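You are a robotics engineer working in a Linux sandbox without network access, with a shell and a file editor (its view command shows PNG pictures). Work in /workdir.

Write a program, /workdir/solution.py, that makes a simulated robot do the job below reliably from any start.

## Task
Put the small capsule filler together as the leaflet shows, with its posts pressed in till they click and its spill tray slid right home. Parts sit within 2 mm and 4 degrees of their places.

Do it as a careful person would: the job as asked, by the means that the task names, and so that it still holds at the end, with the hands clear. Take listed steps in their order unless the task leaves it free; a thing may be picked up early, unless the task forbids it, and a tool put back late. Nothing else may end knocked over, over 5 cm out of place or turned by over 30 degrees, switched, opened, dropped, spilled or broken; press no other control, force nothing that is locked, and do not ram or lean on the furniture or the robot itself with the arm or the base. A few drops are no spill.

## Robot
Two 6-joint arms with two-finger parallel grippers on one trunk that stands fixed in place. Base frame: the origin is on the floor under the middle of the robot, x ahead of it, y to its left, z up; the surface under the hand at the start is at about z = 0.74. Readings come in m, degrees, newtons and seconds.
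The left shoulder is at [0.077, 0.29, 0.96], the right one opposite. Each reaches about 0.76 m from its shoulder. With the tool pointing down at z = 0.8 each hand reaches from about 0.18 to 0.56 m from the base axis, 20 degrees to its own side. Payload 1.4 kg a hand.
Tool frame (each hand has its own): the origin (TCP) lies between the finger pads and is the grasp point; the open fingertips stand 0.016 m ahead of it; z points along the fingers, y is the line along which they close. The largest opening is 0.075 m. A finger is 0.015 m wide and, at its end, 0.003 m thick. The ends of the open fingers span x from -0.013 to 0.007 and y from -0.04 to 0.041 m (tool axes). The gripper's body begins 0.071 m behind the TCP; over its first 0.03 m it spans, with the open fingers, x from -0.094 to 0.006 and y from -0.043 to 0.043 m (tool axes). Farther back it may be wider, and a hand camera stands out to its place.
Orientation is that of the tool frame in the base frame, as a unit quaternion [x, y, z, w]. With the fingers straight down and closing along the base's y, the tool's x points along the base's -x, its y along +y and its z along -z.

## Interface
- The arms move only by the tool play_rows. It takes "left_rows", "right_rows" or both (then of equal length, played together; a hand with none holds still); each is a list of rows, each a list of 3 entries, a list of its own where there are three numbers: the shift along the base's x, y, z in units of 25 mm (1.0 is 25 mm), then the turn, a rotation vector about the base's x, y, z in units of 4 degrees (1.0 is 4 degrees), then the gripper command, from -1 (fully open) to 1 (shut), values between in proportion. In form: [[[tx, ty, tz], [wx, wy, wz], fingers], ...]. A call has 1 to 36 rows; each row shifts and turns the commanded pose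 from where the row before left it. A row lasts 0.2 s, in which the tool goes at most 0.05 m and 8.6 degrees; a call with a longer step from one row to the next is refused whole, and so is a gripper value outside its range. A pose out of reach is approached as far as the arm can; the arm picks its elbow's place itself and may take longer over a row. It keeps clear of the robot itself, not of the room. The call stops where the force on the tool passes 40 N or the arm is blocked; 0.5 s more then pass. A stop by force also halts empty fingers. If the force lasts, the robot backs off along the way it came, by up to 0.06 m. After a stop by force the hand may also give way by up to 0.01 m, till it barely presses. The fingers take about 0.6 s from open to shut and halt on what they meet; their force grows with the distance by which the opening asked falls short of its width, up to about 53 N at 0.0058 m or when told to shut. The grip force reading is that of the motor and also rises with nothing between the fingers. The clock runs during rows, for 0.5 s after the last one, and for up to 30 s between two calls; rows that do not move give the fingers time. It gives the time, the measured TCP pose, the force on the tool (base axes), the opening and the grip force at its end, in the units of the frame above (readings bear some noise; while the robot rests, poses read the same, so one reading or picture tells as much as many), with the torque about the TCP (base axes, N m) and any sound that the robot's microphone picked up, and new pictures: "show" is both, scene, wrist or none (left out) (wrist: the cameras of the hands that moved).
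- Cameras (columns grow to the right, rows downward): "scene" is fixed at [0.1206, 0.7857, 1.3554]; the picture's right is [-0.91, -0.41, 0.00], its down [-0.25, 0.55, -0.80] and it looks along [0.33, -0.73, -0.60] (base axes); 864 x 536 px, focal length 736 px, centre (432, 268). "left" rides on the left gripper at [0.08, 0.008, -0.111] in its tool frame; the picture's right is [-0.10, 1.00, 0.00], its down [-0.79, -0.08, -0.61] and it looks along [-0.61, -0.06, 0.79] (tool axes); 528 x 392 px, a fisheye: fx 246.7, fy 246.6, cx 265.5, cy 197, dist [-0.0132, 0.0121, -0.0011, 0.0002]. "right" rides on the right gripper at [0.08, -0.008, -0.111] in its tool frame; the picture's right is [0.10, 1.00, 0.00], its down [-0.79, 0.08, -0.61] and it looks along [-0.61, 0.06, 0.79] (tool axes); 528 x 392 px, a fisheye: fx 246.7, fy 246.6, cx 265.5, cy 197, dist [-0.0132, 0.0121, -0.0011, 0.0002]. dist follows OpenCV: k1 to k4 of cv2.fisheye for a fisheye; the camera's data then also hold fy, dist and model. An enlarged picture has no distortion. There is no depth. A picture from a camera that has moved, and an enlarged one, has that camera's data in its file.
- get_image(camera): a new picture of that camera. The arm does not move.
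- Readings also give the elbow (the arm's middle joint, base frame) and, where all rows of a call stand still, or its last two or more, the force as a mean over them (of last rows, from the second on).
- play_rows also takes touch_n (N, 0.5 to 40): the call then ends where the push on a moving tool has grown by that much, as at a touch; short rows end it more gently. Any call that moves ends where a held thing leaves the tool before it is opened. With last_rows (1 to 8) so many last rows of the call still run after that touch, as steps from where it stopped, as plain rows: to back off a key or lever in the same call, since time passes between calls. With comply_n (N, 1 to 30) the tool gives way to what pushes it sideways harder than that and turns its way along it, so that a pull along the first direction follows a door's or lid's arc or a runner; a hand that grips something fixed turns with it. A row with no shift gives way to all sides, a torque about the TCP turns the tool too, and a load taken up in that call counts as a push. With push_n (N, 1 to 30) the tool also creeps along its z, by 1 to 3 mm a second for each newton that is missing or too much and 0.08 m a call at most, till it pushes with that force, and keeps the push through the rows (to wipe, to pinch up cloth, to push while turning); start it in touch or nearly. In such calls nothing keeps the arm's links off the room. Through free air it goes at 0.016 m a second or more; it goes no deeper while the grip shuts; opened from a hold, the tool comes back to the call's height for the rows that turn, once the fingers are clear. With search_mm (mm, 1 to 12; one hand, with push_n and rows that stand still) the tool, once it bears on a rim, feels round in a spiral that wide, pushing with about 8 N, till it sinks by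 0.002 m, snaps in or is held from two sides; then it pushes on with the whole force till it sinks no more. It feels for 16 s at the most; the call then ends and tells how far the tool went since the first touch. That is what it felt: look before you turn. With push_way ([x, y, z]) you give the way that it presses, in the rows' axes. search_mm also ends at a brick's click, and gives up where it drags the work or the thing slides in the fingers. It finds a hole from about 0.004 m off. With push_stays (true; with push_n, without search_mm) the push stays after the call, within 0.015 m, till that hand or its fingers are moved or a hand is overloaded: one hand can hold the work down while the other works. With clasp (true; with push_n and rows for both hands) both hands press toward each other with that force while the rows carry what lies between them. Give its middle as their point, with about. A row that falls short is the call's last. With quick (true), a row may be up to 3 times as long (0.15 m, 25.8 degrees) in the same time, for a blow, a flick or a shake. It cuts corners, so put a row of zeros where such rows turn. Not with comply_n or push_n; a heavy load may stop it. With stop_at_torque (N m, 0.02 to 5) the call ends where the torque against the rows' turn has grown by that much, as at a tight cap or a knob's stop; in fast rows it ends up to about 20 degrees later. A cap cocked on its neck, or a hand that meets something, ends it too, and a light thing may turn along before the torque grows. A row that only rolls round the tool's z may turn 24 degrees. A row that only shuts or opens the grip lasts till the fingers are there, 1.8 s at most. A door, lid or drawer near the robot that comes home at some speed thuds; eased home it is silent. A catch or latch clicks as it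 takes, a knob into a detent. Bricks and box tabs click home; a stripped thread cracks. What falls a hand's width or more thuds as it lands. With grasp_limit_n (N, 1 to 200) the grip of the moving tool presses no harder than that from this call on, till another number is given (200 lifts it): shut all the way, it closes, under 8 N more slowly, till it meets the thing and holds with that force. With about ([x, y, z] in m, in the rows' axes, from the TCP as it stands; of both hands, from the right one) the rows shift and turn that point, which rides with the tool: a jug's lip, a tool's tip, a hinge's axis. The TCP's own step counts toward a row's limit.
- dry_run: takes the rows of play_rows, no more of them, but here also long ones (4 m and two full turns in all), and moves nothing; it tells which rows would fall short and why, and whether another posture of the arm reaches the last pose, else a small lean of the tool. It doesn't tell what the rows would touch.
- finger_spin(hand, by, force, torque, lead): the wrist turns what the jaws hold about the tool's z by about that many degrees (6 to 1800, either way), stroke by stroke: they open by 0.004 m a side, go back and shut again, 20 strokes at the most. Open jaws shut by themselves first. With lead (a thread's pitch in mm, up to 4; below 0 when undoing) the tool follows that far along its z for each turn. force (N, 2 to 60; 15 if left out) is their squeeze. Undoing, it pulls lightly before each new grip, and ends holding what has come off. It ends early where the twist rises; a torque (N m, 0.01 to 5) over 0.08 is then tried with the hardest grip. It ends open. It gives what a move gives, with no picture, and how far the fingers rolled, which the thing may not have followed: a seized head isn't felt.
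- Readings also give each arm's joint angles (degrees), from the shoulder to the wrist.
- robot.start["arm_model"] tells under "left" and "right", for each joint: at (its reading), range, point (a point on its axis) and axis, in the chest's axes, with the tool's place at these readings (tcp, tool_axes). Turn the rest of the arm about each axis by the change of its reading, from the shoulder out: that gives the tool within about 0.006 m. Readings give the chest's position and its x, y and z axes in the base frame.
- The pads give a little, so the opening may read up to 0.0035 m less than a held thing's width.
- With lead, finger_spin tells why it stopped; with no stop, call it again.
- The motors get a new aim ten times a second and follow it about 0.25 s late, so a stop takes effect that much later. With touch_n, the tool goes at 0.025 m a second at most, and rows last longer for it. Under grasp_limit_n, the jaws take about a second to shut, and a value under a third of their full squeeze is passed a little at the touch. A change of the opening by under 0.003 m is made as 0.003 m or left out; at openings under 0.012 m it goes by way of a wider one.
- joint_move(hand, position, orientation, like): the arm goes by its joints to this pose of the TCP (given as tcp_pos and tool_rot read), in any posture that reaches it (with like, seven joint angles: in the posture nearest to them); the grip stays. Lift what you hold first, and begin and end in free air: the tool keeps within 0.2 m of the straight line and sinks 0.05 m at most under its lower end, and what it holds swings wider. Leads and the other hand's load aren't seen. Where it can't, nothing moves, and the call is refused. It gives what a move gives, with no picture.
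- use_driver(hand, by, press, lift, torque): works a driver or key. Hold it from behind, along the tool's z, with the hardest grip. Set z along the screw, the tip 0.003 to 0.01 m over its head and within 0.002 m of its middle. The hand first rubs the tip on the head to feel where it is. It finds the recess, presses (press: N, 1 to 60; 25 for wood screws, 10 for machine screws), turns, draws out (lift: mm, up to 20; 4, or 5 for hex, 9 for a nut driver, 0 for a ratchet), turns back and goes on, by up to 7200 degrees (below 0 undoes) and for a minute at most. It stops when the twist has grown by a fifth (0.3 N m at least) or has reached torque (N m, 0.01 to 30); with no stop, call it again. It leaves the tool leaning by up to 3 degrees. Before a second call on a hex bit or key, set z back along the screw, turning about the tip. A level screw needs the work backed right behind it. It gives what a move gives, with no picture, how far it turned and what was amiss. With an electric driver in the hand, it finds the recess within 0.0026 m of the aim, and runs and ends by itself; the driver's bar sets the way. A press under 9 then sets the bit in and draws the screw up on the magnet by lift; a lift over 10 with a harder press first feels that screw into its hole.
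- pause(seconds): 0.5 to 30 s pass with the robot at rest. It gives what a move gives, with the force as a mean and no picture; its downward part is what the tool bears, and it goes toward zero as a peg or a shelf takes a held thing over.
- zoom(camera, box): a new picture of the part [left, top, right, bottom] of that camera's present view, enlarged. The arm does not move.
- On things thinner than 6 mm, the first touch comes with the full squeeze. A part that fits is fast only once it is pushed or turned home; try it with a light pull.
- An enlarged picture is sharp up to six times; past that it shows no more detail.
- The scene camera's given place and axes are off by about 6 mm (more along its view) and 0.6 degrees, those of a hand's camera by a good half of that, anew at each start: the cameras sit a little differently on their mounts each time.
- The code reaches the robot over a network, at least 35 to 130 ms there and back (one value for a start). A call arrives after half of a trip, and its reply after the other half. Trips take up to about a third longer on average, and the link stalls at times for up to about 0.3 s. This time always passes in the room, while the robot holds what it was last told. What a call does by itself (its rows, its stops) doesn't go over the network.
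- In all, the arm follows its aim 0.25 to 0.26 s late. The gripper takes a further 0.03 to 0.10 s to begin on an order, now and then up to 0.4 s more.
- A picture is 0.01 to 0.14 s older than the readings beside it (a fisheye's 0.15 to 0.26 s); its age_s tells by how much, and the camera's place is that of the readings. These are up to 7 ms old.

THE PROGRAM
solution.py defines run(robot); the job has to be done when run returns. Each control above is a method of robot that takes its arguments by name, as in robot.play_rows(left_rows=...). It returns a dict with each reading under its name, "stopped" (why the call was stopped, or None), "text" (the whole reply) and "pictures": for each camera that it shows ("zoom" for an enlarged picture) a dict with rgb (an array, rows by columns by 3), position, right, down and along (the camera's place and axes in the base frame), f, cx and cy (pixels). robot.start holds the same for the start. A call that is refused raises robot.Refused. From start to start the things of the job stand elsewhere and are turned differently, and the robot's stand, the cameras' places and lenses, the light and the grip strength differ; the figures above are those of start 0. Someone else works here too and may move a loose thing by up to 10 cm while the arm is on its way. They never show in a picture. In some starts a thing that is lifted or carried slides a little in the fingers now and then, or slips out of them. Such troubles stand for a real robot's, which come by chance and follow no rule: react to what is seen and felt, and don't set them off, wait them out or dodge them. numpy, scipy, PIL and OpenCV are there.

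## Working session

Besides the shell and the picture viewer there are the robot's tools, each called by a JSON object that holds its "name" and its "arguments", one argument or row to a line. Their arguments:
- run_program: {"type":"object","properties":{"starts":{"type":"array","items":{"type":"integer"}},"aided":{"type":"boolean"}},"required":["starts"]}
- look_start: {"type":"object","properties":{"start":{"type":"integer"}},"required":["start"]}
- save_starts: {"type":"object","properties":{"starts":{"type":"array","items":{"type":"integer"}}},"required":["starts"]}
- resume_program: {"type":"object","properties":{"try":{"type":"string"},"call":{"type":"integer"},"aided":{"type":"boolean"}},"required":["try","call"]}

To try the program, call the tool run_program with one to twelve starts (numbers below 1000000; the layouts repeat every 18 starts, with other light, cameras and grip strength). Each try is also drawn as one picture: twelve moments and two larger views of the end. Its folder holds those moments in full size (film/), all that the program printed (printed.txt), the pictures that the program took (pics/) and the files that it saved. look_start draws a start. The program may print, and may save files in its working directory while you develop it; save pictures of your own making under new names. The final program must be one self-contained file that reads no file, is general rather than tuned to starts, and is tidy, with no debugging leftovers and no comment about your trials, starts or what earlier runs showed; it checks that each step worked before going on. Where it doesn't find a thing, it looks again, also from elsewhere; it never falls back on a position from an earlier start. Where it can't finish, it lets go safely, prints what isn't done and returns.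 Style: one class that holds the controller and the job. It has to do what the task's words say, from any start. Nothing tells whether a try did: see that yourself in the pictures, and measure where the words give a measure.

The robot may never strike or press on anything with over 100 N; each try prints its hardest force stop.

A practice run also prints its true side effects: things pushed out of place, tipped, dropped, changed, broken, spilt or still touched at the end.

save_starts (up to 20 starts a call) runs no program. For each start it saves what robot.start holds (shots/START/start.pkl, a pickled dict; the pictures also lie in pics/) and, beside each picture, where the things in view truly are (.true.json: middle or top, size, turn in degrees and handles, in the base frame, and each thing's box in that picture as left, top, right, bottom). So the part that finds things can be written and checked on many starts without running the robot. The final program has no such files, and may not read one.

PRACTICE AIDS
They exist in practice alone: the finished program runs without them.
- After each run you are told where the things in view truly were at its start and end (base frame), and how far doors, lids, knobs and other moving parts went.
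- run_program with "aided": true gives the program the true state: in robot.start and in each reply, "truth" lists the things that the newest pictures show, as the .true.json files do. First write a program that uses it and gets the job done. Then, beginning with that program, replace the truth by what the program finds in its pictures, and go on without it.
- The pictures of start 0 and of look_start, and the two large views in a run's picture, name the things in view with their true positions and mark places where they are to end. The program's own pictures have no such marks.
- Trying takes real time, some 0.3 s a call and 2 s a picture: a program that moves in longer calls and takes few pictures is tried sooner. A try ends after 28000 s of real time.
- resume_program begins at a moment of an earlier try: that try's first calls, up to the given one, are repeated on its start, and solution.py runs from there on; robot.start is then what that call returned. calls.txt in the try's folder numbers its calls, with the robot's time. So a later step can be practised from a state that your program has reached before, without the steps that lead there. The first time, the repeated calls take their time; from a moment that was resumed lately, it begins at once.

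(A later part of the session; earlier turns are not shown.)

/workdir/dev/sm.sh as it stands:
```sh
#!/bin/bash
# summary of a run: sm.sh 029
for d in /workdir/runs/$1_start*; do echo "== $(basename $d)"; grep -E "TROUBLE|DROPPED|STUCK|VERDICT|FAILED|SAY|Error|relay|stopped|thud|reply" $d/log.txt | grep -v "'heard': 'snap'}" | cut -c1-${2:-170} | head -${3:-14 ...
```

```bash
cd /workdir; dev/sm.sh 030 200 30; awk '/DROPPED post/{f=1} f' runs/030_start10/log.txt | grep -vE "trim|assembly|in hand" | cut -c1-135 | head -70
```

```text
== 030_start10
[112] DROPPED spill tray from (296.4 393.0 769.9 yaw 11.2 tilt 1.2) {((0.302, 0.379, 0.753), 11.0, 0)}
[112] TROUBLE the left arm stopped: DROP (made by the test)
[207] DROPPED post from (461.0 323.0 766.3 yaw 3.5 tilt 0.5) {((0.463, 0.319, 0.778), -93.0, 4)}
[207] TROUBLE the left arm stopped: DROP (made by the test)
[256] DROPPED post from (454.3 434.2 742.2 yaw 19.7 tilt 1.3) {((0.491, 0.411, 0.751), -89.0, 87)}
[256] TROUBLE the left arm stopped: DROP (made by the test)
[268] reply {'stopped': 'stopped in row 21 (left hand): the held thing left the tool; the commanded pose is now the measured one', 'stopped in row 21 (left hand)': 'the held thing left the tool; the c
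[268] TROUBLE the left arm stopped: stopped in row 21 (left hand): the held thing left the tool; the commanded pose is now the measured one
[329] relay 1672.04 [np.float64(14.203235813244522), inf]
[363] TROUBLE the post could not be taken
[440] TROUBLE the post could not be taken
[587] relay 148.03 [np.float64(9.231590071924453), inf]
[602] TROUBLE the post could not be taken
[758] TROUBLE the post could not be taken
[759] relay inf [inf, np.float64(27.572320668690924)]
[759] TROUBLE there is no way to take the lying post
[760] relay inf [inf, np.float64(27.572320668690924)]
[760] TROUBLE there is no way to take the lying post
[761] relay inf [inf, np.float64(27.572320668690924)]
[761] TROUBLE there is no way to take the lying post
[762] relay inf [inf, np.float64(27.572320668690924)]
[762] TROUBLE there is no way to take the lying post
[763] relay inf [inf, np.float64(27.572320668690924)]
[763] TROUBLE there is no way to take the lying post
[764] relay inf [inf, np.float64(27.572320668690924)]
[764] TROUBLE there is no way to take the lying post
[765] FAILED the post could not be fitted
[769] VERDICT BAD n=14 worst=400.4 [('spacer', [-102.2, -145.3, -15.0], 0), ('spacer', [-29.6, -137.8, -19.0], 0), ('spacer', [-226.0, -317.3, -15.0], 0), ('spacer', [-248.3, -285.0, -15.0], 0), ('nar
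== 030_start4
[109] DROPPED spill tray from (372.4 374.8 768.1 yaw 49.9 tilt 0.6) {((0.382, 0.278, 0.753), -29.0, 0)}
[109] TROUBLE the left arm stopped: DROP (made by the test)
[214] DROPPED post from (518.7 276.7 767.4 yaw -2.0 tilt 0.7) {((0.445, 0.133, 0.745), -73.0, 92)}
[214] TROUBLE the left arm stopped: DROP (made by the test)
[340] TROUBLE the post could not be taken
[392] TROUBLE there is no way to take the racked post
[393] TROUBLE there is no way to take the racked post
[394] TROUBLE there is no way to take the racked post
[395] TROUBLE there is no way to take the racked post
[396] TROUBLE there is no way to take the racked post
[397] TROUBLE there is no way to take the racked post
[398] TROUBLE there is no way to take the racked post
[399] TROUBLE there is no way to take the racked post
[400] TROUBLE there is no way to take the racked post
[401] TROUBLE there is no way to take the racked post
[402] TROUBLE there is no way to take the racked post
[403] FAILED the post could not be fitted
[407] VERDICT BAD n=13 worst=375.5 [('spacer', [-293.8, -233.1, -19.0], 0), ('spacer', [-16.9, -131.1, -15.0], 0), ('spacer', [-54.5, -135.4, -15.0], 0), ('spacer', [-229.4, -23.5, -15.0], 0), ('narro
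[207] DROPPED post from (461.0 323.0 766.3 yaw 3.5 tilt 0.5) {((0.463, 0.319, 0.778), -93.0, 4)}
[207] TROUBLE the left arm stopped: DROP (made by the test)
[211] #91 set post 0.13 (377.3 81.1 748.6 yaw -131.6 tilt 0.3) 110 f1750 x149..386 y12..530
[214] #93 set post 0.11 (378.5 82.4 750.2 yaw -131.3 tilt 1.1) 109 f1737 x147..377 y12..530
[217] #95 set post 0.17 (377.2 81.2 749.2 yaw -131.7 tilt 1.0) 110 f1774 x145..387 y12..529
[217] grip racked post 0.14 -90 13
[219] #96 racked post 0.46 0.45 0.27 (458.8 379.9 742.4 yaw -2.5 tilt 0.9) 158 f1183 x98..431 y4..529
[221] #97 racked post 0.48 0.48 0.27 (458.8 380.5 741.8 yaw -2.6 tilt 1.2) 156 f1314 x124..405 y6..531
[224] at grip [-1.21  0.78 -2.59  0.96  0.17  0.22]
[225] gap 6.6 8
[227] #98 held post 0.52 (456.0 378.0 765.3 yaw 11.8 tilt 1.0) 73 f1146 x116..416 y1..528
[227] bring 0.0
[229] #99 held post 0.65 (376.2 78.7 775.3 yaw -41.8 tilt 1.2) 74 f1170 x114..417 y4..530
[232] slid? 0.55 0.55 [-0.43  0.04  0.55  0.03  0.27 -0.01]
[232] #101 held post 0.55 (377.7 82.6 758.7 yaw -41.8 tilt 1.1) 73 f1170 x113..417 y3..531
[236] lined up 10.0 [-0.05  0.19 10.77 -0.09  0.56 -0.37]
[237] dipped 10.0 [-0.18 -1.1   4.95 -0.57  0.53 -0.39]
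[238] lowered 2.0 [-0.05  0.32  2.08 -0.02  0.36 -0.13]
[239] #103 held post 0.57 (378.8 82.9 746.8 yaw -41.6 tilt 0.7) 61 f1170 x112..415 y3..531
[241] reply {'heard': 'snap'}
[241] pressed 24 [ 0.68  0.28  0.41 -0.18  0.5  -0.29] True
[245] #106 set post 0.71 (377.8 82.1 746.1 yaw -131.7 tilt 0.7) 109 f1508 x165..364 y2..527
[245] lies [-0.28 -0.12  0.05  0.09  0.29 -0.  ]
[245] saved step3
[245] cpu 56 real 366 sim 444
[245] grip racked post 0.19 -30 13
[247] #107 racked post 0.59 0.59 0.59 (454.6 435.8 743.2 yaw -2.4 tilt 1.0) 156 f1165 x99..431 y6..528
[249] #108 racked post 0.58 0.58 0.31 (454.6 435.9 742.2 yaw -2.4 tilt 1.3) 158 f1302 x128..405 y4..529
[251] at grip [-2.   -1.1  -3.18  0.03 -0.02 -0.03]
[252] gap 6.6 8
[256] DROPPED post from (454.3 434.2 742.2 yaw 19.7 tilt 1.3) {((0.491, 0.411, 0.751), -89.0, 87)}
[256] TROUBLE the left arm stopped: DROP (made by the test)
[259] #109 racked post 0.52 0.26 0.24 0.24 0.23 (461.4 325.0 743.2 yaw 3.4 tilt 1.3) 155 f457 x-19..549 y-110..529
[259] #110 lying post 0.42 0.42 0.40 0.38 0.35 (456.2 411.1 750.1 yaw 5.1 tilt 87.9) 136 f457 x-19..549 y-110..529
[259] grip racked post 0.19 -30 13
[261] #111 racked post 0.55 0.55 0.33 (462.7 319.9 741.7 yaw 3.6 tilt 1.2) 156 f1172 x99..427 y7..529
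[263] #112 racked post 0.52 0.52 0.52 (462.1 320.7 741.4 yaw 3.5 tilt 1.2) 156 f1297 x126..403 y5..528
[264] at grip [-0.12  0.04  0.77 -0.09  0.41 -0.02]
[265] gap 6.6 8
[267] #113 held post 0.67 (463.9 320.6 766.9 yaw 3.2 tilt 0.7) 82 f1140 x115..417 y3..528
[267] bring 0.06
[268] reply {'stopped': 'stopped in row 21 (left hand): the held thing left the tool; the commanded pose is now the measured one', 'sto
[268] TROUBLE the left arm stopped: stopped in row 21 (left hand): the held thing left the tool; the commanded pose is now the measured
[271] #115 set post 0.11 (317.6 -32.8 749.9 yaw -131.7 tilt 1.8) 109 f1813 x135..390 y7..534
[274] #117 set post 0.15 (319.9 -31.7 750.0 yaw -131.3 tilt 1.8) 110 f1806 x141..384 y4..535
[277] #119 set post 0.10 (317.8 -33.0 752.7 yaw -131.4 tilt 1.2) 109 f1819 x145..393 y8..533
[279] #120 racked post 0.28 0.18 0.16 0.15 (461.9 418.1 744.9 yaw -0.9 tilt 2.1) 150 f606 x30..497 y6..528
[279] #121 lying post 0.38 0.36 0.35 0.33 (507.9 420.6 752.8 yaw -85.6 tilt 87.8) 133 f606 x30..497 y6..528
[281] #122 racked post 0.33 0.28 0.22 0.17 0.13 (461.5 378.6 743.3 yaw -0.1 tilt 0.5) 156 f464 x-26..559 y-142..528
[281] #123 lying post 0.48 0.46 0.40 0.40 0.37 (583.5 310.8 750.5 yaw -87.8 tilt 87.7) 108 f464 x-26..559 y-142..528
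[281] grip racked post 0.19 -30 13
[283] #124 racked post 0.20 0.20 0.14 (460.7 376.1 739.7 yaw -0.1 tilt 0.7) 158 f1153 x101..432 y5..527
[285] #125 racked post 0.21 0.13 0.13 0.13 (460.1 378.2 743.4 yaw -0.0 tilt 0.6) 154 f607 x28..502 y3..527
[285] #126 lying post 0.50 0.28 0.27 0.26 (509.1 401.6 759.7 yaw 92.0 tilt 88.6) 66 f607 x28..502 y3..527
[285] grip lying post 6.33 180 -32
[287] #127 lying post 0.43 0.39 0.39 (514.0 407.9 758.5 yaw 93.6 tilt 88.2) 130 f870 x144..384 y3..529
[289] #128 racked post 0.17 0.12 0.09 0.09 (491.4 412.6 743.6 yaw -0.0 tilt 0.8) 155 f620 x13..514 y5..528
[289] #129 lying post 0.28 0.24 0.24 0.23 (526.7 412.7 748.2 yaw -177.4 tilt 87.6) 129 f620 x13..514 y5..528
[291] #130 racked post 0.25 0.22 0.21 0.14 0.12 (457.2 433.6 740.6 yaw -0.1 tilt 0.1) 155 f458 x-24..555 y-113..519
[291] #131 lying post 0.39 0.38 0.37 0.37 0.31 (458.4 408.1 749.2 yaw 4.8 tilt 87.6) 136 f458 x-24..555 y-113..519
[293] #132 racked post 0.29 0.24 0.24 0.23 0.23 (482.3 412.9 744.9 yaw 0.2 tilt 0.1) 156 f462 x-24..553 y-129..528
[293] #133 lying post 0.42 0.42 0.42 0.39 0.36 (456.4 410.7 749.0 yaw 4.5 tilt 87.7) 136 f462 x-24..553 y-129..528
[295] #134 racked post 0.25 0.23 0.21 0.18 0.14 (458.5 435.3 742.8 yaw 0.2 tilt 2.0) 156 f455 x-22..553 y-83..502
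[295] #135 lying post 0.35 0.35 0.33 0.33 0.31 (526.3 416.1 748.8 yaw -175.1 tilt 87.9) 129 f455 x-22..553 y-83..502
[297] #136 racked post 0.28 0.26 0.26 0.23 0.18 (464.4 320.2 743.4 yaw -1.3 tilt 1.1) 155 f461 x-26..555 y-118..517
[297] #137 lying post 0.49 0.48 0.48 0.47 0.47 (584.8 277.6 747.6 yaw -87.6 tilt 87.3) 136 f461 x-26..555 y-118..517
[299] #138 racked post 0.23 0.22 0.21 0.21 0.19 (455.6 435.9 742.9 yaw 0.1 tilt 0.5) 149 f461 x-27..557 y-123..517
[299] #139 lying post 0.37 0.36 0.35 0.34 0.32 (492.6 488.5 747.7 yaw -175.8 tilt 87.5) 130 f461 x-27..557 y-123..517
[301] #140 racked post 0.32 0.21 0.16 0.16 0.14 (577.7 300.8 744.1 yaw -0.0 tilt 0.1) 108 f456 x-16..545 y-101..529
[301] #141 lying post 0.54 0.54 0.52 0.51 0.51 (583.0 253.4 750.4 yaw -87.7 tilt 87.8) 110 f456 x-16..545 y-101..529
```

```bash
cd /workdir; ls; ls dev; wc -l dev/*.py; cat solution.py
```

```text
a.txt
b.txt
dev
dev_old1
dev_old2
pics
runs
shots
solution.py
start0
truth.py
__pycache__
arms.py
cal0.pkl
cal0.py
cal1.py
debug.py
dlib.py
ed.py
fit0.py
geo1.py
geo2.py
geo3.py
job.py
kin.py
models.py
mont.py
off.py
old
pf.py
rect.py
shapes.py
sm.sh
t1.py
t10.py
t11.py
t12.py
t2.py
t3.py
t4.py
t5.py
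t6.py
t7.py
t8.py
t9.py
v.py
vis.py
vis_old.py
whole.py
   148 dev/arms.py
    32 dev/cal0.py
    32 dev/cal1.py
   106 dev/debug.py
    61 dev/dlib.py
     5 dev/ed.py
    68 dev/fit0.py
    14 dev/geo1.py
    48 dev/geo2.py
    49 dev/geo3.py
   946 dev/job.py
    30 dev/kin.py
    40 dev/models.py
    16 dev/mont.py
    11 dev/off.py
    26 dev/pf.py
    14 dev/rect.py
   158 dev/shapes.py
    16 dev/t1.py
    17 dev/t10.py
    11 dev/t11.py
    16 dev/t12.py
    29 dev/t2.py
    21 dev/t3.py
    18 dev/t4.py
    13 dev/t5.py
    27 dev/t6.py
    16 dev/t7.py
    12 dev/t8.py
    13 dev/t9.py
    11 dev/v.py
   428 dev/vis.py
   300 dev/vis_old.py
     6 dev/whole.py
  2758 total
import sys; sys.path.insert(0,'/workdir/dev')
from debug import *
@guard
def run(robot):
    s=Debug(robot); s.keep=1; s.rng=np.random.default_rng(int(os.getcwd().split('start')[-1])); s.drops=dict(tray=1,post=.6,spacer=.6,plate=.7,tamper=1)
    whole(s,s.assemble)
```

```bash
cd /workdir; cat dev/vis.py
```

```text
from types import SimpleNamespace as Record

import cv2
import numpy as np
from scipy.optimize import approx_fprime
from scipy.spatial import ConvexHull
from scipy.spatial.transform import Rotation

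MM = 0.001
DEG = np.pi / 180
UP = np.array([0.0, 0.0, 1.0])
UNITS = np.array([MM, MM, MM, DEG, DEG, DEG])
SCALE = np.array([MM, MM, MM, 1, 1, 1])
HUES = {"red": (0, 14), "orange": (23, 12), "yellow": (46, 13), "blue": (215, 25)}


# ---- frames

def turn(vector):
    return cv2.Rodrigues(np.asarray(vector, float))[0]


def turn_vector(matrix):
    return cv2.Rodrigues(np.ascontiguousarray(matrix))[0].ravel()


def pose(place=(0, 0, 0), axes=None):
    result = np.eye(4)
    result[:3, 3] = place
    if axes is not None:
        result[:3, :3] = axes
    return result


def flat_pose(x, y, z, yaw=0.0):
    return pose((x, y, z), turn(UP * yaw))


def inverse(frame):
    return pose(-frame[:3, :3].T @ frame[:3, 3], frame[:3, :3].T)


def carry(frame, points):
    return np.asarray(points) @ frame[:3, :3].T + frame[:3, 3]


def nudge(frame, step):
    """Shift a frame by step[:3] and turn it about its own origin by step[3:]."""
    return pose(frame[:3, 3] + step[:3], turn(step[3:]) @ frame[:3, :3])


def raised(frame, height):
    """A frame lifted by a height in mm."""
    return pose(frame[:3, 3] + UP * height * MM, frame[:3, :3])


def difference(frame, origin):
    """The step that nudges origin onto frame."""
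    return np.r_[frame[:3, 3] - origin[:3, 3], turn_vector(frame[:3, :3] @ origin[:3, :3].T)]


def heading(frame):
    return np.arctan2(frame[1, 0], frame[0, 0])


def wrap(angle, period=2 * np.pi):
    return (angle + period / 2) % period - period / 2


def apart(one, other):
    """The level distance (mm) between two places."""
    return np.hypot(*(np.asarray(one)[:2] - np.asarray(other)[:2])) / MM


def tilt_of(frame):
    return np.arccos(min(1.0, frame[2, 2])) / DEG


def unit(vectors):
    return vectors / np.maximum(np.linalg.norm(vectors, axis=-1, keepdims=True), 1e-12)


# ---- shapes: edges as rows of point and direction, convex solids, upright rods (given in mm)

def line(a, b, step=2.5):
    a, b = np.array(a, float), np.array(b, float)
    count = max(1, round(np.linalg.norm(b - a) / step))
    return np.c_[a + (np.arange(count)[:, None] + 0.5) / count * (b - a), np.tile(unit(b - a), (count, 1))]


def circle(centre, radius):
    """Level points round a place (m) at a radius (mm)."""
    return centre + ring(0, 0, 0, radius)[:, :3] * MM


def path(corners, step=2.5):
    return np.vstack([line(a, b, step) for a, b in zip(corners, corners[1:])])


def ring(x, y, z, radius, count=16, arc=(0, 360)):
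    angle = (arc[0] + (np.arange(count) + 0.5) / count * (arc[1] - arc[0])) * DEG
    c, s = np.cos(angle), np.sin(angle)
    return np.c_[x + radius * c, y + radius * s, z + 0 * c, -s, c, 0 * c]


def outline(half_x, half_y, z, radius=0.0, y=0.0, step=2.5):
    a, b = half_x - radius, half_y - radius
    edges = [line((-a, y + s * half_y, z), (a, y + s * half_y, z), step) for s in (1, -1)]
    edges += [line((s * half_x, y - b, z), (s * half_x, y + b, z), step) for s in (1, -1)]
    if radius > 2:
        for k, (sx, sy) in enumerate(((1, 1), (-1, 1), (-1, -1), (1, -1))):
            edges.append(ring(sx * a, y + sy * b, z, radius, 3, (90 * k, 90 * k + 90)))
    return np.vstack(edges)


def mirrored(edges):
    return np.vstack([edges, edges * [-1, 1, 1, -1, 1, 1]])


def hull(points):
    convex = ConvexHull(np.array(points, float) * MM)
    return Record(corners=convex.points[convex.vertices], planes=np.unique(convex.equations.round(7), axis=0))


def block(xs, ys, zs):
    return hull([(x, y, z) for x in xs for y in ys for z in zs])


def prism(edges, z0, z1):
    return hull([(x, y, z) for x, y in edges[:, :2] for z in (z0, z1)])


def cylinder(radius, z0, z1):
    return prism(ring(0, 0, 0, radius, 20), z0, z1)


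def shape(edges, solids=(), rods=(), colour=None, spots=((0, 0, 0),)):
    """A rod is (x, y, z0, z1, radius). The spots are places on the top that show the colour."""
    edges = np.vstack(edges) * SCALE
    skin = [ring(x, y, z, radius, 8)[:, :3] * MM for x, y, z0, z1, radius in rods for z in np.arange(z1, z0, -5)]
    return Record(edges=edges, solids=list(solids), rods=np.reshape(rods, (-1, 5)).astype(float), colour=colour,
                  spots=np.array(spots, float)[:, :3] * MM, points=np.vstack([edges[::2, :3]] + skin))


def joined(whole, part, place):
    """The shape of a whole with a part set on it at a place (mm)."""
    x, y, z = place
    shift = np.array(place) * MM
    solids = [Record(corners=solid.corners + shift, planes=solid.planes - np.outer(solid.planes[:, :3] @ shift, (0, 0, 0, 1)))
              for solid in part.solids]
    return Record(edges=np.vstack([whole.edges, part.edges + np.r_[shift, 0, 0, 0]]), solids=whole.solids + solids,
                  rods=np.vstack([whole.rods, part.rods + (x, y, z, z, 0)]), colour=None, spots=whole.spots,
                  points=np.vstack([whole.points, part.points + shift]))


def size_of(part):
    """The middle of a shape and its radius (mm)."""
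    middle = (part.points.min(0) + part.points.max(0)) / 2
    return middle, np.linalg.norm(part.points - middle, axis=1).max() / MM


def extent(part, frame, margin):
    """Points round a shape at a frame, a margin (mm) out."""
    points = carry(frame, part.points)
    return np.vstack([points + step * margin * MM for step in np.vstack([ring(0, 0, 0, 1, 8)[:, :3], UP / 2, -UP / 2])])


def distance(one, one_frame, other, other_frame):
    """About how far apart (mm) two shapes are; below 0 where they overlap."""
    relative, nearest = inverse(one_frame) @ other_frame, np.inf
    for part, points in ((one, carry(relative, other.points)), (other, carry(inverse(relative), one.points))):
        for solid in part.solids:
            nearest = min(nearest, (solid.planes[:, :3] @ points.T + solid.planes[:, 3:]).max(0).min())
    return nearest / MM


def hidden(points, eye, part, frame, margin=-0.1):
    """Which points a part at a frame, taken a margin (mm) bigger, hides from an eye."""
    points, eye, result = carry(inverse(frame), points), carry(inverse(frame), eye), np.zeros(len(points), bool)
    for solid in part.solids:
        at_point = points @ solid.planes[:, :3].T + solid.planes[:, 3] - margin * MM
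        slope = (eye - points) @ solid.planes[:, :3].T
        cut = -at_point / np.where(np.abs(slope) < 1e-12, 1e-12, slope)
        result |= np.where(slope < 0, cut, 0).max(1).clip(0) < np.where(slope >= 0, cut, 1).min(1)
    return result


def edges_seen(part, frame, view):
    """The edges of a part, in its own frame, that neither it nor one of the view's screens hides."""
    eye, edges = view.camera[:3, 3], [part.edges]
    for x, y, z0, z1, radius in part.rods:
        offset = carry(inverse(frame), eye)[:2] / MM - (x, y)
        opening = np.arccos(min(1.0, radius / np.linalg.norm(offset)))
        for angle in np.arctan2(offset[1], offset[0]) + np.array([opening, -opening]):
            px, py = x + radius * np.cos(angle), y + radius * np.sin(angle)
            edges.append(line((px, py, z0), (px, py, z1), 1.5) * SCALE)
    edges = np.vstack(edges)
    edges = edges[~hidden(carry(frame, edges[:, :3]), eye, part, frame)]
    for screen in view.screens:
        edges = edges[~hidden(carry(frame, edges[:, :3]), eye, screen.shape, screen.frame, 0.8)]
    return edges


# ---- pictures

def camera_frame(picture):
    axes = np.array([picture["right"], picture["down"], picture["along"]]).T
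    return pose(picture["position"], Rotation.from_matrix(axes).as_matrix())


def make_view(picture, camera):
    rgb = picture["rgb"]
    tone = cv2.GaussianBlur(np.log(rgb.astype(np.float32) + 25), (0, 0), 0.9)
    grain = float(np.median(np.linalg.norm(tone[:, 2:] - tone[:, :-2], axis=2)))
    clear = np.zeros(rgb.shape[:2], np.uint8)
    clear[3:-3, 3:-3] = 1
    return Record(rgb=rgb, tone=tone, floor=3 * max(grain, 0.004) + 0.02, f=picture["f"], camera=camera, clear=clear,
                  centre=np.array([picture["cx"], picture["cy"]]) - 0.5, screens=[])


def zoom_box(lens, points):
    """The box of a fisheye picture whose enlargement shows some points, given in the camera's frame."""
    flat = (points[:, :2] / np.maximum(points[:, 2:], 1e-3)).clip(-2, 2)
    grid = np.stack(np.meshgrid(*np.linspace(flat.min(0), flat.max(0), 5).T), -1)
    pixels = (lens["cx"], lens["cy"]) + lens["f"] * np.arctan(np.linalg.norm(grid, axis=-1, keepdims=True)) * unit(grid)
    low, high = np.array([pixels[:, 0, 0].max(), pixels[0, :, 1].max()]), np.array([pixels[:, -1, 0].min(), pixels[-1, :, 1].min()])
    middle, half = (low + high) / 2, np.maximum((high - low) / 2, 20)
    return [int(value) for value in np.clip(np.r_[middle - half, middle + half], (0, 0, 40, 40), (488, 352, 528, 392))]


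def project(view, points):
    local = carry(inverse(view.camera), points)
    return view.f * local[..., :2] / np.maximum(local[..., 2:], 1e-3) + view.centre


def on_plane(view, pixels, z):
    flat = (np.asarray(pixels, float) - view.centre) / view.f
    way = np.concatenate([flat, np.ones_like(flat[..., :1])], -1) @ view.camera[:3, :3].T
    return view.camera[:3, 3] + way * ((z - view.camera[2, 3]) / np.minimum(way[..., 2:], -1e-3))


def is_clear(view, pixels):
    spot = np.clip(pixels + 0.5, 0, np.array(view.clear.shape[::-1]) - 1).astype(int)
    return view.clear[spot[..., 1], spot[..., 0]] > 0


def covered(view, part, frame, margin=1.2 * MM):
    """The view without what lies behind a part."""
    clear = view.clear.copy()
    width = int(2 * margin * view.f / np.linalg.norm(frame[:3, 3] - view.camera[:3, 3])) + 4
    for solid in part.solids:
        corners = cv2.convexHull(project(view, carry(frame, solid.corners)).clip(-2e4, 2e4).astype(np.int32))
        cv2.fillConvexPoly(clear, corners, 0)
        cv2.polylines(clear, [corners], True, 0, width)
    return Record(**{**vars(view), "clear": clear})


def in_picture(view, frame, edges):
    """Pixels, edge normals, and how a nudge of the frame moves each edge along its normal."""
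    world = carry(frame, edges[:, :3])
    local = carry(inverse(view.camera), world)
    depth = np.maximum(local[:, 2:], 1e-3)
    flat = local[:, :2] / depth
    way = edges[:, 3:] @ frame[:3, :3].T @ view.camera[:3, :3]
    tangent = unit(way[:, :2] - flat * way[:, 2:])
    normal = np.c_[-tangent[:, 1], tangent[:, 0]]
    pull = (np.c_[normal, -(normal * flat).sum(1)] * view.f / depth) @ view.camera[:3, :3].T
    return view.f * flat + view.centre, normal, np.c_[pull, np.cross(world - frame[:3, 3], pull)]


def edge_peaks(view, pixels, normals, span):
    """Offsets and strengths (0 to 1) of the picture's edges across each model edge."""
    offsets = np.arange(-span - 2, span + 2.1, 1.0)
    along = np.c_[normals[:, 1], -normals[:, 0]]
    profile = 0
    for slide in (-1.5, 0, 1.5):
        spots = ((pixels + slide * along)[:, None] + offsets[:, None] * normals[:, None]).astype(np.float32)
        profile = profile + cv2.remap(view.tone, spots[..., 0], spots[..., 1], cv2.INTER_LINEAR,
                                      borderMode=cv2.BORDER_REPLICATE) / 3
    slope = np.linalg.norm(profile[:, 2:] - profile[:, :-2], axis=2)
    before, middle, after = slope[:, :-2], slope[:, 1:-1], slope[:, 2:]
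    places = offsets[2:-2] + 0.5 * ((before - after) / np.minimum(before - 2 * middle + after, -1e-9)).clip(-1, 1)
    strength = middle ** 2 / (middle ** 2 + view.floor ** 2) * (middle / (middle + 0.1) + 1) / 2
    return places, strength * ((middle >= before) & (middle > after))


def spread(shift, lift, tilt, yaw):
    """A covariance from deviations in mm and degrees."""
    return np.diag(np.square(np.array([shift, shift, lift, tilt, tilt, yaw]) * UNITS))


def refine(sights, frame, prior, blur=2.0, about=None):
    """Fit a frame to (view, shape) pairs. prior is its covariance about `about`, blur the first tolerance in mm.

    The result holds the frame, the share of edges found, their count and the fit's information matrix."""
    about = frame if about is None else about
    prior_weight = np.linalg.inv(prior)
    seen = [(view, edges_seen(part, frame, view)) for view, part in sights]
    result = Record(frame=frame, score=0.0, count=0, info=np.zeros((6, 6)))
    for width in (blur, 0.7 * blur, 0.45 * blur, 0.3 * blur, 0.2, 0.15):
        data = []
        for view, edges in seen:
            pixels, normals, jacobian = in_picture(view, frame, edges)
            keep = is_clear(view, pixels)
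            if keep.sum() >= 10:
                sigma = max(0.7, max(width, 0.15) * MM * np.median(np.linalg.norm(jacobian[keep, :3], axis=1)))
                data.append((jacobian[keep], sigma) + edge_peaks(view, pixels[keep], normals[keep], int(3 * sigma + 2)))
        if not data:
            return Record(frame=frame, score=0.0, count=0, info=np.zeros((6, 6)))
        step, offset = np.zeros(6), difference(frame, about)
        for _ in range(4):
            info, gradient, found, count = np.zeros((6, 6)), np.zeros(6), 0.0, 0
            for jacobian, sigma, places, strength in data:
                belief = strength * np.exp(-0.5 * ((places - (jacobian @ step)[:, None]) / sigma) ** 2)
                total = belief.sum(1)
                weight = total / (total + 0.15) / (2 * sigma) ** 2
                info += jacobian.T @ (jacobian * weight[:, None])
                gradient += jacobian.T @ (weight * (belief * places).sum(1) / (total + 1e-12))
                found += belief.max(1).sum()
                count += len(total)
            step = np.linalg.solve(info + prior_weight, gradient - prior_weight @ offset)
        frame = nudge(frame, step)
        result = Record(frame=frame, score=found / count, count=count, info=info)
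    return result


def edge_layers(view, corner, cell, size):
    """How near each cell of a level grid lies to an edge of the picture, for eight directions."""
    dx, dy = (cv2.Sobel(view.tone, cv2.CV_32F, *order) / 4 for order in ((1, 0), (0, 1)))
    xx, yy, xy = (cv2.GaussianBlur((a * b) @ np.ones(3, np.float32), (0, 0), 0.7) for a, b in ((dx, dx), (dy, dy), (dx, dy)))
    angle = 0.5 * np.arctan2(2 * xy, xx - yy)
    power = np.hypot(xx - yy, 2 * xy)
    columns, rows = np.meshgrid(*(np.arange(n, dtype=np.float32) for n in power.shape[::-1]))
    sides = [cv2.remap(power, columns + s * np.cos(angle), rows + s * np.sin(angle), cv2.INTER_LINEAR) for s in (1, -1)]
    crest = (power >= np.maximum(*sides)) & (power > 0.2 * view.floor ** 2) & (view.clear > 0)
    pixels = np.c_[columns[crest], rows[crest]]
    here = on_plane(view, pixels, corner[2])
    way = on_plane(view, pixels + np.c_[-np.sin(angle[crest]), np.cos(angle[crest])], corner[2]) - here
    weight = power[crest] / (power[crest] + view.floor ** 2) * np.linalg.norm(way, axis=1) / cell
    cells = np.round((here - corner)[:, :2] / cell).astype(int)
    keep = ((cells >= 0) & (cells < size)).all(1)
    index, weight, angle = cells[keep] @ (size, 1), weight[keep], np.arctan2(way[keep, 1], way[keep, 0])
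    layers = []
    for k in range(8):
        layer = np.bincount(index, weight * np.cos(angle - k * np.pi / 8) ** 16, size * size).reshape(size, size)
        layer = np.minimum(cv2.GaussianBlur(layer.astype(np.float32), (0, 0), 1.0) * 2.5, 1)
        layers.append(layer - cv2.blur(layer, (11, 11)))
    return layers


def colour_layer(view, corner, cell, size, colour):
    """Which cells of a level grid show a colour."""
    pixels = project(view, corner + cell * np.moveaxis(np.mgrid[:size, :size, :1][..., 0], 0, -1)).astype(np.float32)
    rgb = cv2.remap(cv2.blur(view.rgb, (3, 3)), pixels[..., 0], pixels[..., 1], cv2.INTER_LINEAR, borderMode=cv2.BORDER_REPLICATE)
    hue, saturation, value = cv2.split(cv2.cvtColor(rgb.astype(np.float32) + 2, cv2.COLOR_RGB2HSV))
    if colour in HUES:
        middle, width = HUES[colour]
        match = (np.abs(wrap(hue - middle, 360)) < width) & (saturation > 0.3)
    elif colour == "black":
        match = (value < 0.65 * np.percentile(view.rgb.max(2), 70)) & (saturation < 0.55)
    elif colour == "white":
        pale = value * (1 - saturation)
        match = (pale > 1.12 * cv2.morphologyEx(pale, cv2.MORPH_OPEN, np.ones((int(0.024 / cell),) * 2))) & (saturation < 0.27)
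    else:
        match = saturation < 0.35
    return (match & is_clear(view, pixels)).astype(np.float32)


def best_fit(fits):
    """The fit with the best score, unless it owes that to few edges being in sight."""
    most = max(fit.count for fit in fits)
    return max(fits, key=lambda fit: fit.score * min(1, fit.count / (0.75 * most + 1)))


def propped(view, part, frame):
    """Frames that look much like a level one from a view, but have all or one side of the part up on something."""
    middle = pose(carry(frame, size_of(part)[0]))
    ray = (view.camera - middle)[:3, 3] / (view.camera - middle)[2, 3] * MM
    tilts = [sense * np.cross(axis, UP) * 10 * MM / length for axis, length in zip(frame[:3, :3].T, np.ptp(part.points, axis=0))
             for sense in (1, -1) if abs(axis[2]) < 0.5 and length > 30 * MM]
    return [pose(10 * ray) @ frame] + [nudge(middle, np.r_[5 * ray, tilt]) @ inverse(middle) @ frame for tilt in tilts]


def search(view, part, frame, reach, yaws, prior, cell=1.5, tries=3, enough=0.0):
    """Fits of a part, best first, from level shifts within reach (mm) at each of the yaws (degrees).

    If none has enough of a score, the part is also tried propped up."""
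    height = np.median(carry(frame, part.spots)[:, 2])
    middle = on_plane(view, project(view, np.r_[frame[:2, 3], height]), height)
    patterns = []
    for yaw in yaws:
        turned = nudge(frame, np.r_[0, 0, 0, UP * yaw * DEG])
        edges = edges_seen(part, turned, view)
        if len(edges) < 10:
            return [Record(frame=frame, score=0.0, count=0)]
        edges = edges[::len(edges) // 200 + 1]
        here, ahead, spots = (on_plane(view, project(view, carry(turned, points)), height) - middle
                              for points in (edges[:, :3], edges[:, :3] + MM * edges[:, 3:], part.spots))
        layer = np.round(np.arctan2(*(ahead - here)[:, 1::-1].T) / (np.pi / 8)).astype(int) % 8
        patterns.append((turned, layer, *(np.round(points[:, :2] / (cell * MM)).astype(int) for points in (here, spots))))
    steps = int(reach / cell)
    border = min(400, max(np.abs(np.vstack(pattern[2:])).max() for pattern in patterns) + 8)
    grid = (middle - np.array([1, 1, 0]) * (steps + border) * cell * MM, cell * MM, 2 * (steps + border) + 1)
    layers = edge_layers(view, *grid)
    tints = colour_layer(view, *grid, part.colour) if part.colour else np.ones_like(layers[0])
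    guesses, span = [], 2 * steps + 1
    for turned, layer, cells, spots in patterns:
        cells, spots = (np.clip(points + border, 0, 2 * border) for points in (cells, spots))
        tint = sum(tints[i:i + span, j:j + span] for i, j in spots) / len(spots)
        scores = sum(layers[k][i:i + span, j:j + span] for k, (i, j) in zip(layer, cells)) / len(layer) * np.minimum(0.1 + 1.5 * tint, 1)
        for _ in range(tries):
            i, j = np.unravel_index(scores.argmax(), scores.shape)
            guesses.append((scores[i, j], tint[i, j], nudge(turned, np.array([i - steps, j - steps, 0, 0, 0, 0]) * cell * MM)))
            scores[max(0, i - 2):i + 3, max(0, j - 2):j + 3] = -1

    def fitted(guess, tint, prior):
        rough = refine([(view, part)], guess, prior, max(cell, size_of(part)[1] / 17))
        fit = best_fit([refine([(view, part)], start, prior, cell, guess) for start in (guess, rough.frame)])
        fit.score *= min(0.4 + 1.5 * tint, 1) * min(1, fit.count / (0.4 * len(edges_seen(part, fit.frame, view)) + 1))
        return fit

    guesses = sorted(guesses, key=lambda guess: -guess[0])[:tries]
    fits = [fitted(guess, tint, prior) for _, tint, guess in guesses]
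    if max(fit.score for fit in fits) < enough:
        for k, (_, tint, guess) in enumerate(guesses[:3]):
            other = max((fitted(start, tint, spread(8, 4, 4, 5)) for start in propped(view, part, guess)), key=lambda fit: fit.score)
            fits[k] = other if other.score > fits[k].score + 0.06 else fits[k]
    return sorted(fits, key=lambda fit: -fit.score)
```

```bash
cd /workdir; cat dev/shapes.py
```

```text
from vis import *

# ---- the parts (mm, origin at the middle of the underside)

POST_PLACES = [(x, y) for y in (-16, 16) for x in (62, -62)]
BASE_TOP, PIN, COLLAR, POST_LENGTH, SPACER_LENGTH = 16, 10, 3, 67, 18
POST_TOP = BASE_TOP - PIN + POST_LENGTH
TAMPER_PINS = 10
SOCKET_PLACES, SOCKET_ROW = (-84, -28, 28, 84), 85
FINGERTIP = 13.2


def lattice(xs, ys, z):
    return [(x, y, z) for x in xs for y in ys]


def base_shape():
    lip = [(47.5, -24.3, 22.2), (54.2, -24.3, 22.2), (54.2, 30.8, 22.2), (47.5, 30.8, 22.2), (47.5, -24.3, 22.2)]
    edges = [outline(76, 40, z, 6.3) for z in (1.9, 15)]
    edges += [ring(x, y, BASE_TOP, 5, 20) for x, y in POST_PLACES]
    edges += [mirrored(path(lip)), mirrored(line((54.2, -24.3, BASE_TOP), (54.2, 30.8, BASE_TOP)))]
    edges += [line((-47.5, y, z), (47.5, y, z)) for y in (28.6, 30.8) for z in (BASE_TOP, 19.5)]
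    solids = [prism(outline(76, 40, 0, 6.3), 1.9, 15), block((-47.5, 47.5), (28.6, 30.8), (15, 19.5))]
    for side in (1, -1):
        solids += [block((side * x, side * 54.2), (-24.3, 30.8), (z, 22.2)) for x, z in ((47.5, 19.5), (51, 15))]
    return shape(edges, solids, colour="grey", spots=lattice((-70, -35, 0, 35, 70), (-34, 0, 34), BASE_TOP))


def spill_shape():
    edges = [outline(45.9, 28, 7.5), outline(43.5, 25.6, 7.5), outline(43.5, 25.6, 2.7),
             line((-45.9, 28, 0), (45.9, 28, 0)), mirrored(line((11, -28, 0), (45.9, -28, 0))),
             mirrored(line((45.9, -28, 2.5), (45.9, 28, 2.5)))]
    for z in (0, 2.5):
        edges += [mirrored(path([(45.9, -28, z), (50, -28, z), (50, 24, z), (47, 28, z)])),
                  mirrored(line((11, -28, z), (11, -41.5, z)))]
    edges += [outline(10.75, 5.85, z, 1, -48, 1.5) for z in (0.7, 17.3)]
    edges += [mirrored(line((10.75, y, 2.6), (10.75, y, 17), 1.5)) for y in (-42.15, -53.85)]
    solids = [hull([(side * x, y, z) for side in (1, -1) for x, y in ((50, -28), (50, 24), (47, 28)) for z in (0, 2.5)]),
              block((-11, 11), (-42, -27), (0, 2.5)), block((-10.75, 10.75), (-53.85, -42.15), (0.7, 17.3))]
    for side in (1, -1):
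        solids += [block((-45.9, 45.9), (side * 25.6, side * 28), (1, 7.5)), block((side * 43.5, side * 45.9), (-28, 28), (1, 7.5))]
    return shape(edges, solids, colour="orange", spots=lattice((-35, 0, 35), (-18, 18), 5) + lattice((-6, 6), (-35, -42, -49), 5))


def plate_shape(thickness, colour):
    edges = [outline(72.95, 26.85, z, 5.1) for z in (0.5, thickness - 0.6)]
    edges += [ring(x, y, thickness - 0.6, 4.5, 16) for x, y in POST_PLACES]
    edges += [ring(12 * i - 42, 12 * j, thickness - 0.4, 3.8, 8) for i in range(8) for j in (-1, 0, 1)]
    spots = lattice((-45, -15, 15, 45), (-21, 21), thickness) + lattice((-62, 62), (0,), thickness)
    return shape(edges, [prism(outline(72.95, 26.85, 0, 5.1), 0.5, thickness - 0.6)], colour=colour, spots=spots)


def tamper_shape():
    edges = [outline(49, 18.85, z, step=2) for z in (TAMPER_PINS + 0.2, 14.1)] + [outline(29.3, 6.35, 34, 2, step=4)]
    solids = [block((-49, 49), (-18.85, 18.85), (TAMPER_PINS + 0.2, 14.1)), block((-29.3, 29.3), (-6.35, 6.35), (14, 34))]
    tamper = shape(edges, solids, colour="black", spots=lattice((-42, -15, 15, 42), (-13, 0, 13), 14))
    tamper.points = np.vstack([tamper.points, np.array(lattice((-42, 42), (-12, 12), 0)) * MM])
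    return tamper


def spacer_shape():
    top = SPACER_LENGTH
    rims = [ring(0, 0, z, radius, 24) for z, radius in ((0, 6.5), (0.5, 7), (top - 0.5, 7), (top, 6.5))]
    bore = [ring(0, 0, z, 4.9, 24) for z in (0, top)]
    return shape(rims + bore, [hull(np.vstack(rims)[:, :3])], [(0, 0, 0.5, top - 0.5, 7)], "white", ring(0, 0, top, 5.7, 8))


def lying(part, spots):
    """A round part with colour spots along its side, for when it lies with its x up."""
    return Record(**{**vars(part), "spots": np.array(spots, float) * MM})


def post_shape():
    shoulder, neck = PIN + COLLAR, POST_LENGTH - 4
    edges = [ring(0, 0, z, 6, 24) for z in (PIN, shoulder)] + [ring(0, 0, POST_LENGTH, 2.15, 12), ring(0, 0, 1, 4, 16)]
    solids = [cylinder(4, shoulder, neck), cylinder(6, PIN, shoulder), cylinder(4, 1, PIN)]
    return shape(edges, solids, [(0, 0, shoulder, neck, 4), (0, 0, 1, PIN, 4)], spots=ring(0, 0, shoulder, 5, 8))


def socket_shape():
    return shape([ring(0, 0, z, 10, 24) for z in (0, PIN)], [cylinder(10, 0, PIN)], [(0, 0, 0, PIN, 10)], spots=[(0, 0, PIN)])


def tray_shape(colour):
    edges = [outline(135, 140, 0, 10, step=6), outline(135, 140, 8, 10, step=6), outline(132, 137, 8, 8, step=6)]
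    spots = lattice((-120, 120), (-100, -50, 0, 50, 100), 8) + lattice((-60, 0, 60), (-125, 125), 8)
    rims = [block(*sides, (0, 8)) for s in (1, -1) for sides in (((s * 132, s * 135), (-135, 135)), ((-130, 130), (s * 137, s * 140)))]
    return shape(edges, [block((-132, 132), (-137, 137), (0, 4))] + rims, colour=colour, spots=spots)


def leaflet_shape():
    """The room that is left to the leaflet, which leans back behind the two trays."""
    corners = [(x + back, y, z) for x, y in ((-28, 250), (28, -220)) for back, z in ((0, 0), (150, 260), (200, 0))]
    return shape([path(corners, 50)], [hull(corners)])


def finger_shape(gap):
    """Both fingers and the gripper's body in the tool's frame, at an opening in mm."""
    levels = [(FINGERTIP, 7, -5.3, 0, 2.7), (FINGERTIP - 27, 6.7, -29, 0.65, 7.6), (FINGERTIP - 66, 6, -80, 3.3, 24.1)]
    edges, solids = [], [block((-94, 9), (-65, 65), (-100, FINGERTIP - 66))]
    for side in (1, -1):
        tip, knee, root = ([(x, side * (gap / 2 + y), z) for x, y in ((front, inner), (front, outer), (back, outer), (back, inner))]
                           for z, front, back, inner, outer in levels)
        edges += [path([tip[1], knee[1], root[1]], 1.5), line(tip[3], knee[3], 1.5), line(tip[0], tip[1], 0.6), line(tip[0], tip[3], 1.5)]
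        solids += [hull(tip + knee), hull(knee + root)]
    return shape(edges, solids, spots=[(7, 0, FINGERTIP)])


def hand_shape(gap):
    """The fingers, the gripper's body and the camera, for keeping them clear of things."""
    hand = finger_shape(gap)
    hand.solids[0] = block((-94, 9), (-62, 62), (-105, -66))
    hand.solids.append(block((70, 106), (-22, 22), (-140, -104)))
    hand.points = np.vstack([hand.points] + [solid.corners for solid in hand.solids])
    return hand


def kind(name, part, good, period=360, rest=np.eye(4), weight=0.2, slack=0.7, grips=()):
    """A sort of thing. good is the share of its edges that proves it, period the turn after which it looks the same
    (0 if round), rest its frame as it lies on a level place, slack how far (degrees) it may tilt there."""
    return Record(name=name, part=name.replace("lying ", "").replace("racked ", ""), shape=part, good=good, period=period,
                  rest=rest, lies=name.startswith("lying"), weight=weight, slack=slack, grips=grips)


def grips(place, width, opening, headings, leans, easiest=8, tip=0, cost=0):
    """Ways to take a thing, with the fingertips down to a place (mm, on the level that it rests on)."""
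    return [Record(place=np.array(place) * MM, width=width, opening=opening, heading=yaw, lean=lean,
                   tip=tip * np.cos(yaw * DEG), cost=cost + abs(lean - easiest) / 20) for yaw in headings for lean in leans]


def all_kinds():
    round_about, both_ways = (0, 30, -30, 60, -60, 90, -90), (0, 180)
    leans, steep = (-8, 0, 8, 16, 24, 32), (-32, -22, 0, 15, 30, 42)
    plate_grips = grips((0, 0, 1.5), 54, 68, both_ways, leans, 4)
    post_grips = grips((0, 0, 44), 8, 22, round_about, (6, 13, 20, 28), 13)
    kinds = [
        kind("post tray", tray_shape("blue"), 0.4, 180),
        kind("plate tray", tray_shape("grey"), 0.4, 180),
        kind("leaflet", leaflet_shape(), 1),
        kind("socket", socket_shape(), 0.5, 0),
        kind("base", base_shape(), 0.4, weight=5, grips=grips((0, -4.5, 5.6), 71, 75, both_ways, leans, tip=8)),
        kind("spill tray", spill_shape(), 0.45, slack=2,
             grips=grips((0, -48, 5), 21.5, 36, (90, -90), leans) + grips((0, -48, 6), 12, 24, both_ways, leans)),
        kind("racked post", joined(socket_shape(), post_shape(), (0, 0, 0)), 0.36, 0, slack=1, grips=post_grips),
        kind("post", post_shape(), 0.36, 0, slack=2, grips=post_grips),
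        kind("lying post", lying(post_shape(), [(4, 0, z) for z in (5, 20, 35, 50)]), 0.46, 360,
             pose((44 * MM, 0, 6.5 * MM), turn((0, -92.3 * DEG, 0))), grips=grips((0, 0, 1), 8, 24, both_ways, steep)),
        kind("spacer", spacer_shape(), 0.47, 0, grips=grips((0, 0, 7), 14, 28, round_about, (4, 13, 22, 32), 13)),
        kind("lying spacer", lying(spacer_shape(), [(7, 0, z) for z in (3, 7, 11, 15)]), 0.52, 180,
             pose((9 * MM, 0, 7 * MM), turn((0, -90 * DEG, 0))),
             grips=grips((0, 0, 1.5), 14, 28, both_ways, steep) + grips((0, 0, 4), 14, 24, both_ways, steep, cost=1.5)
             + grips((0, 0, 2), 18, 32, (90, -90), leans, cost=1)),
        kind("blue plate", plate_shape(9, "blue"), 0.48, 180, weight=0.7, slack=1.5, grips=plate_grips),
        kind("yellow plate", plate_shape(9, "yellow"), 0.48, 180, weight=0.7, slack=1.5, grips=plate_grips),
        kind("red plate", plate_shape(12, "red"), 0.48, 180, weight=0.9, slack=1.5, grips=plate_grips),
        kind("tamper", tamper_shape(), 0.5, 180, weight=0.5, slack=4, grips=grips((0, 0, 19), 13, 30, both_ways, leans)),
    ]
    return {each.name: each for each in kinds}
```

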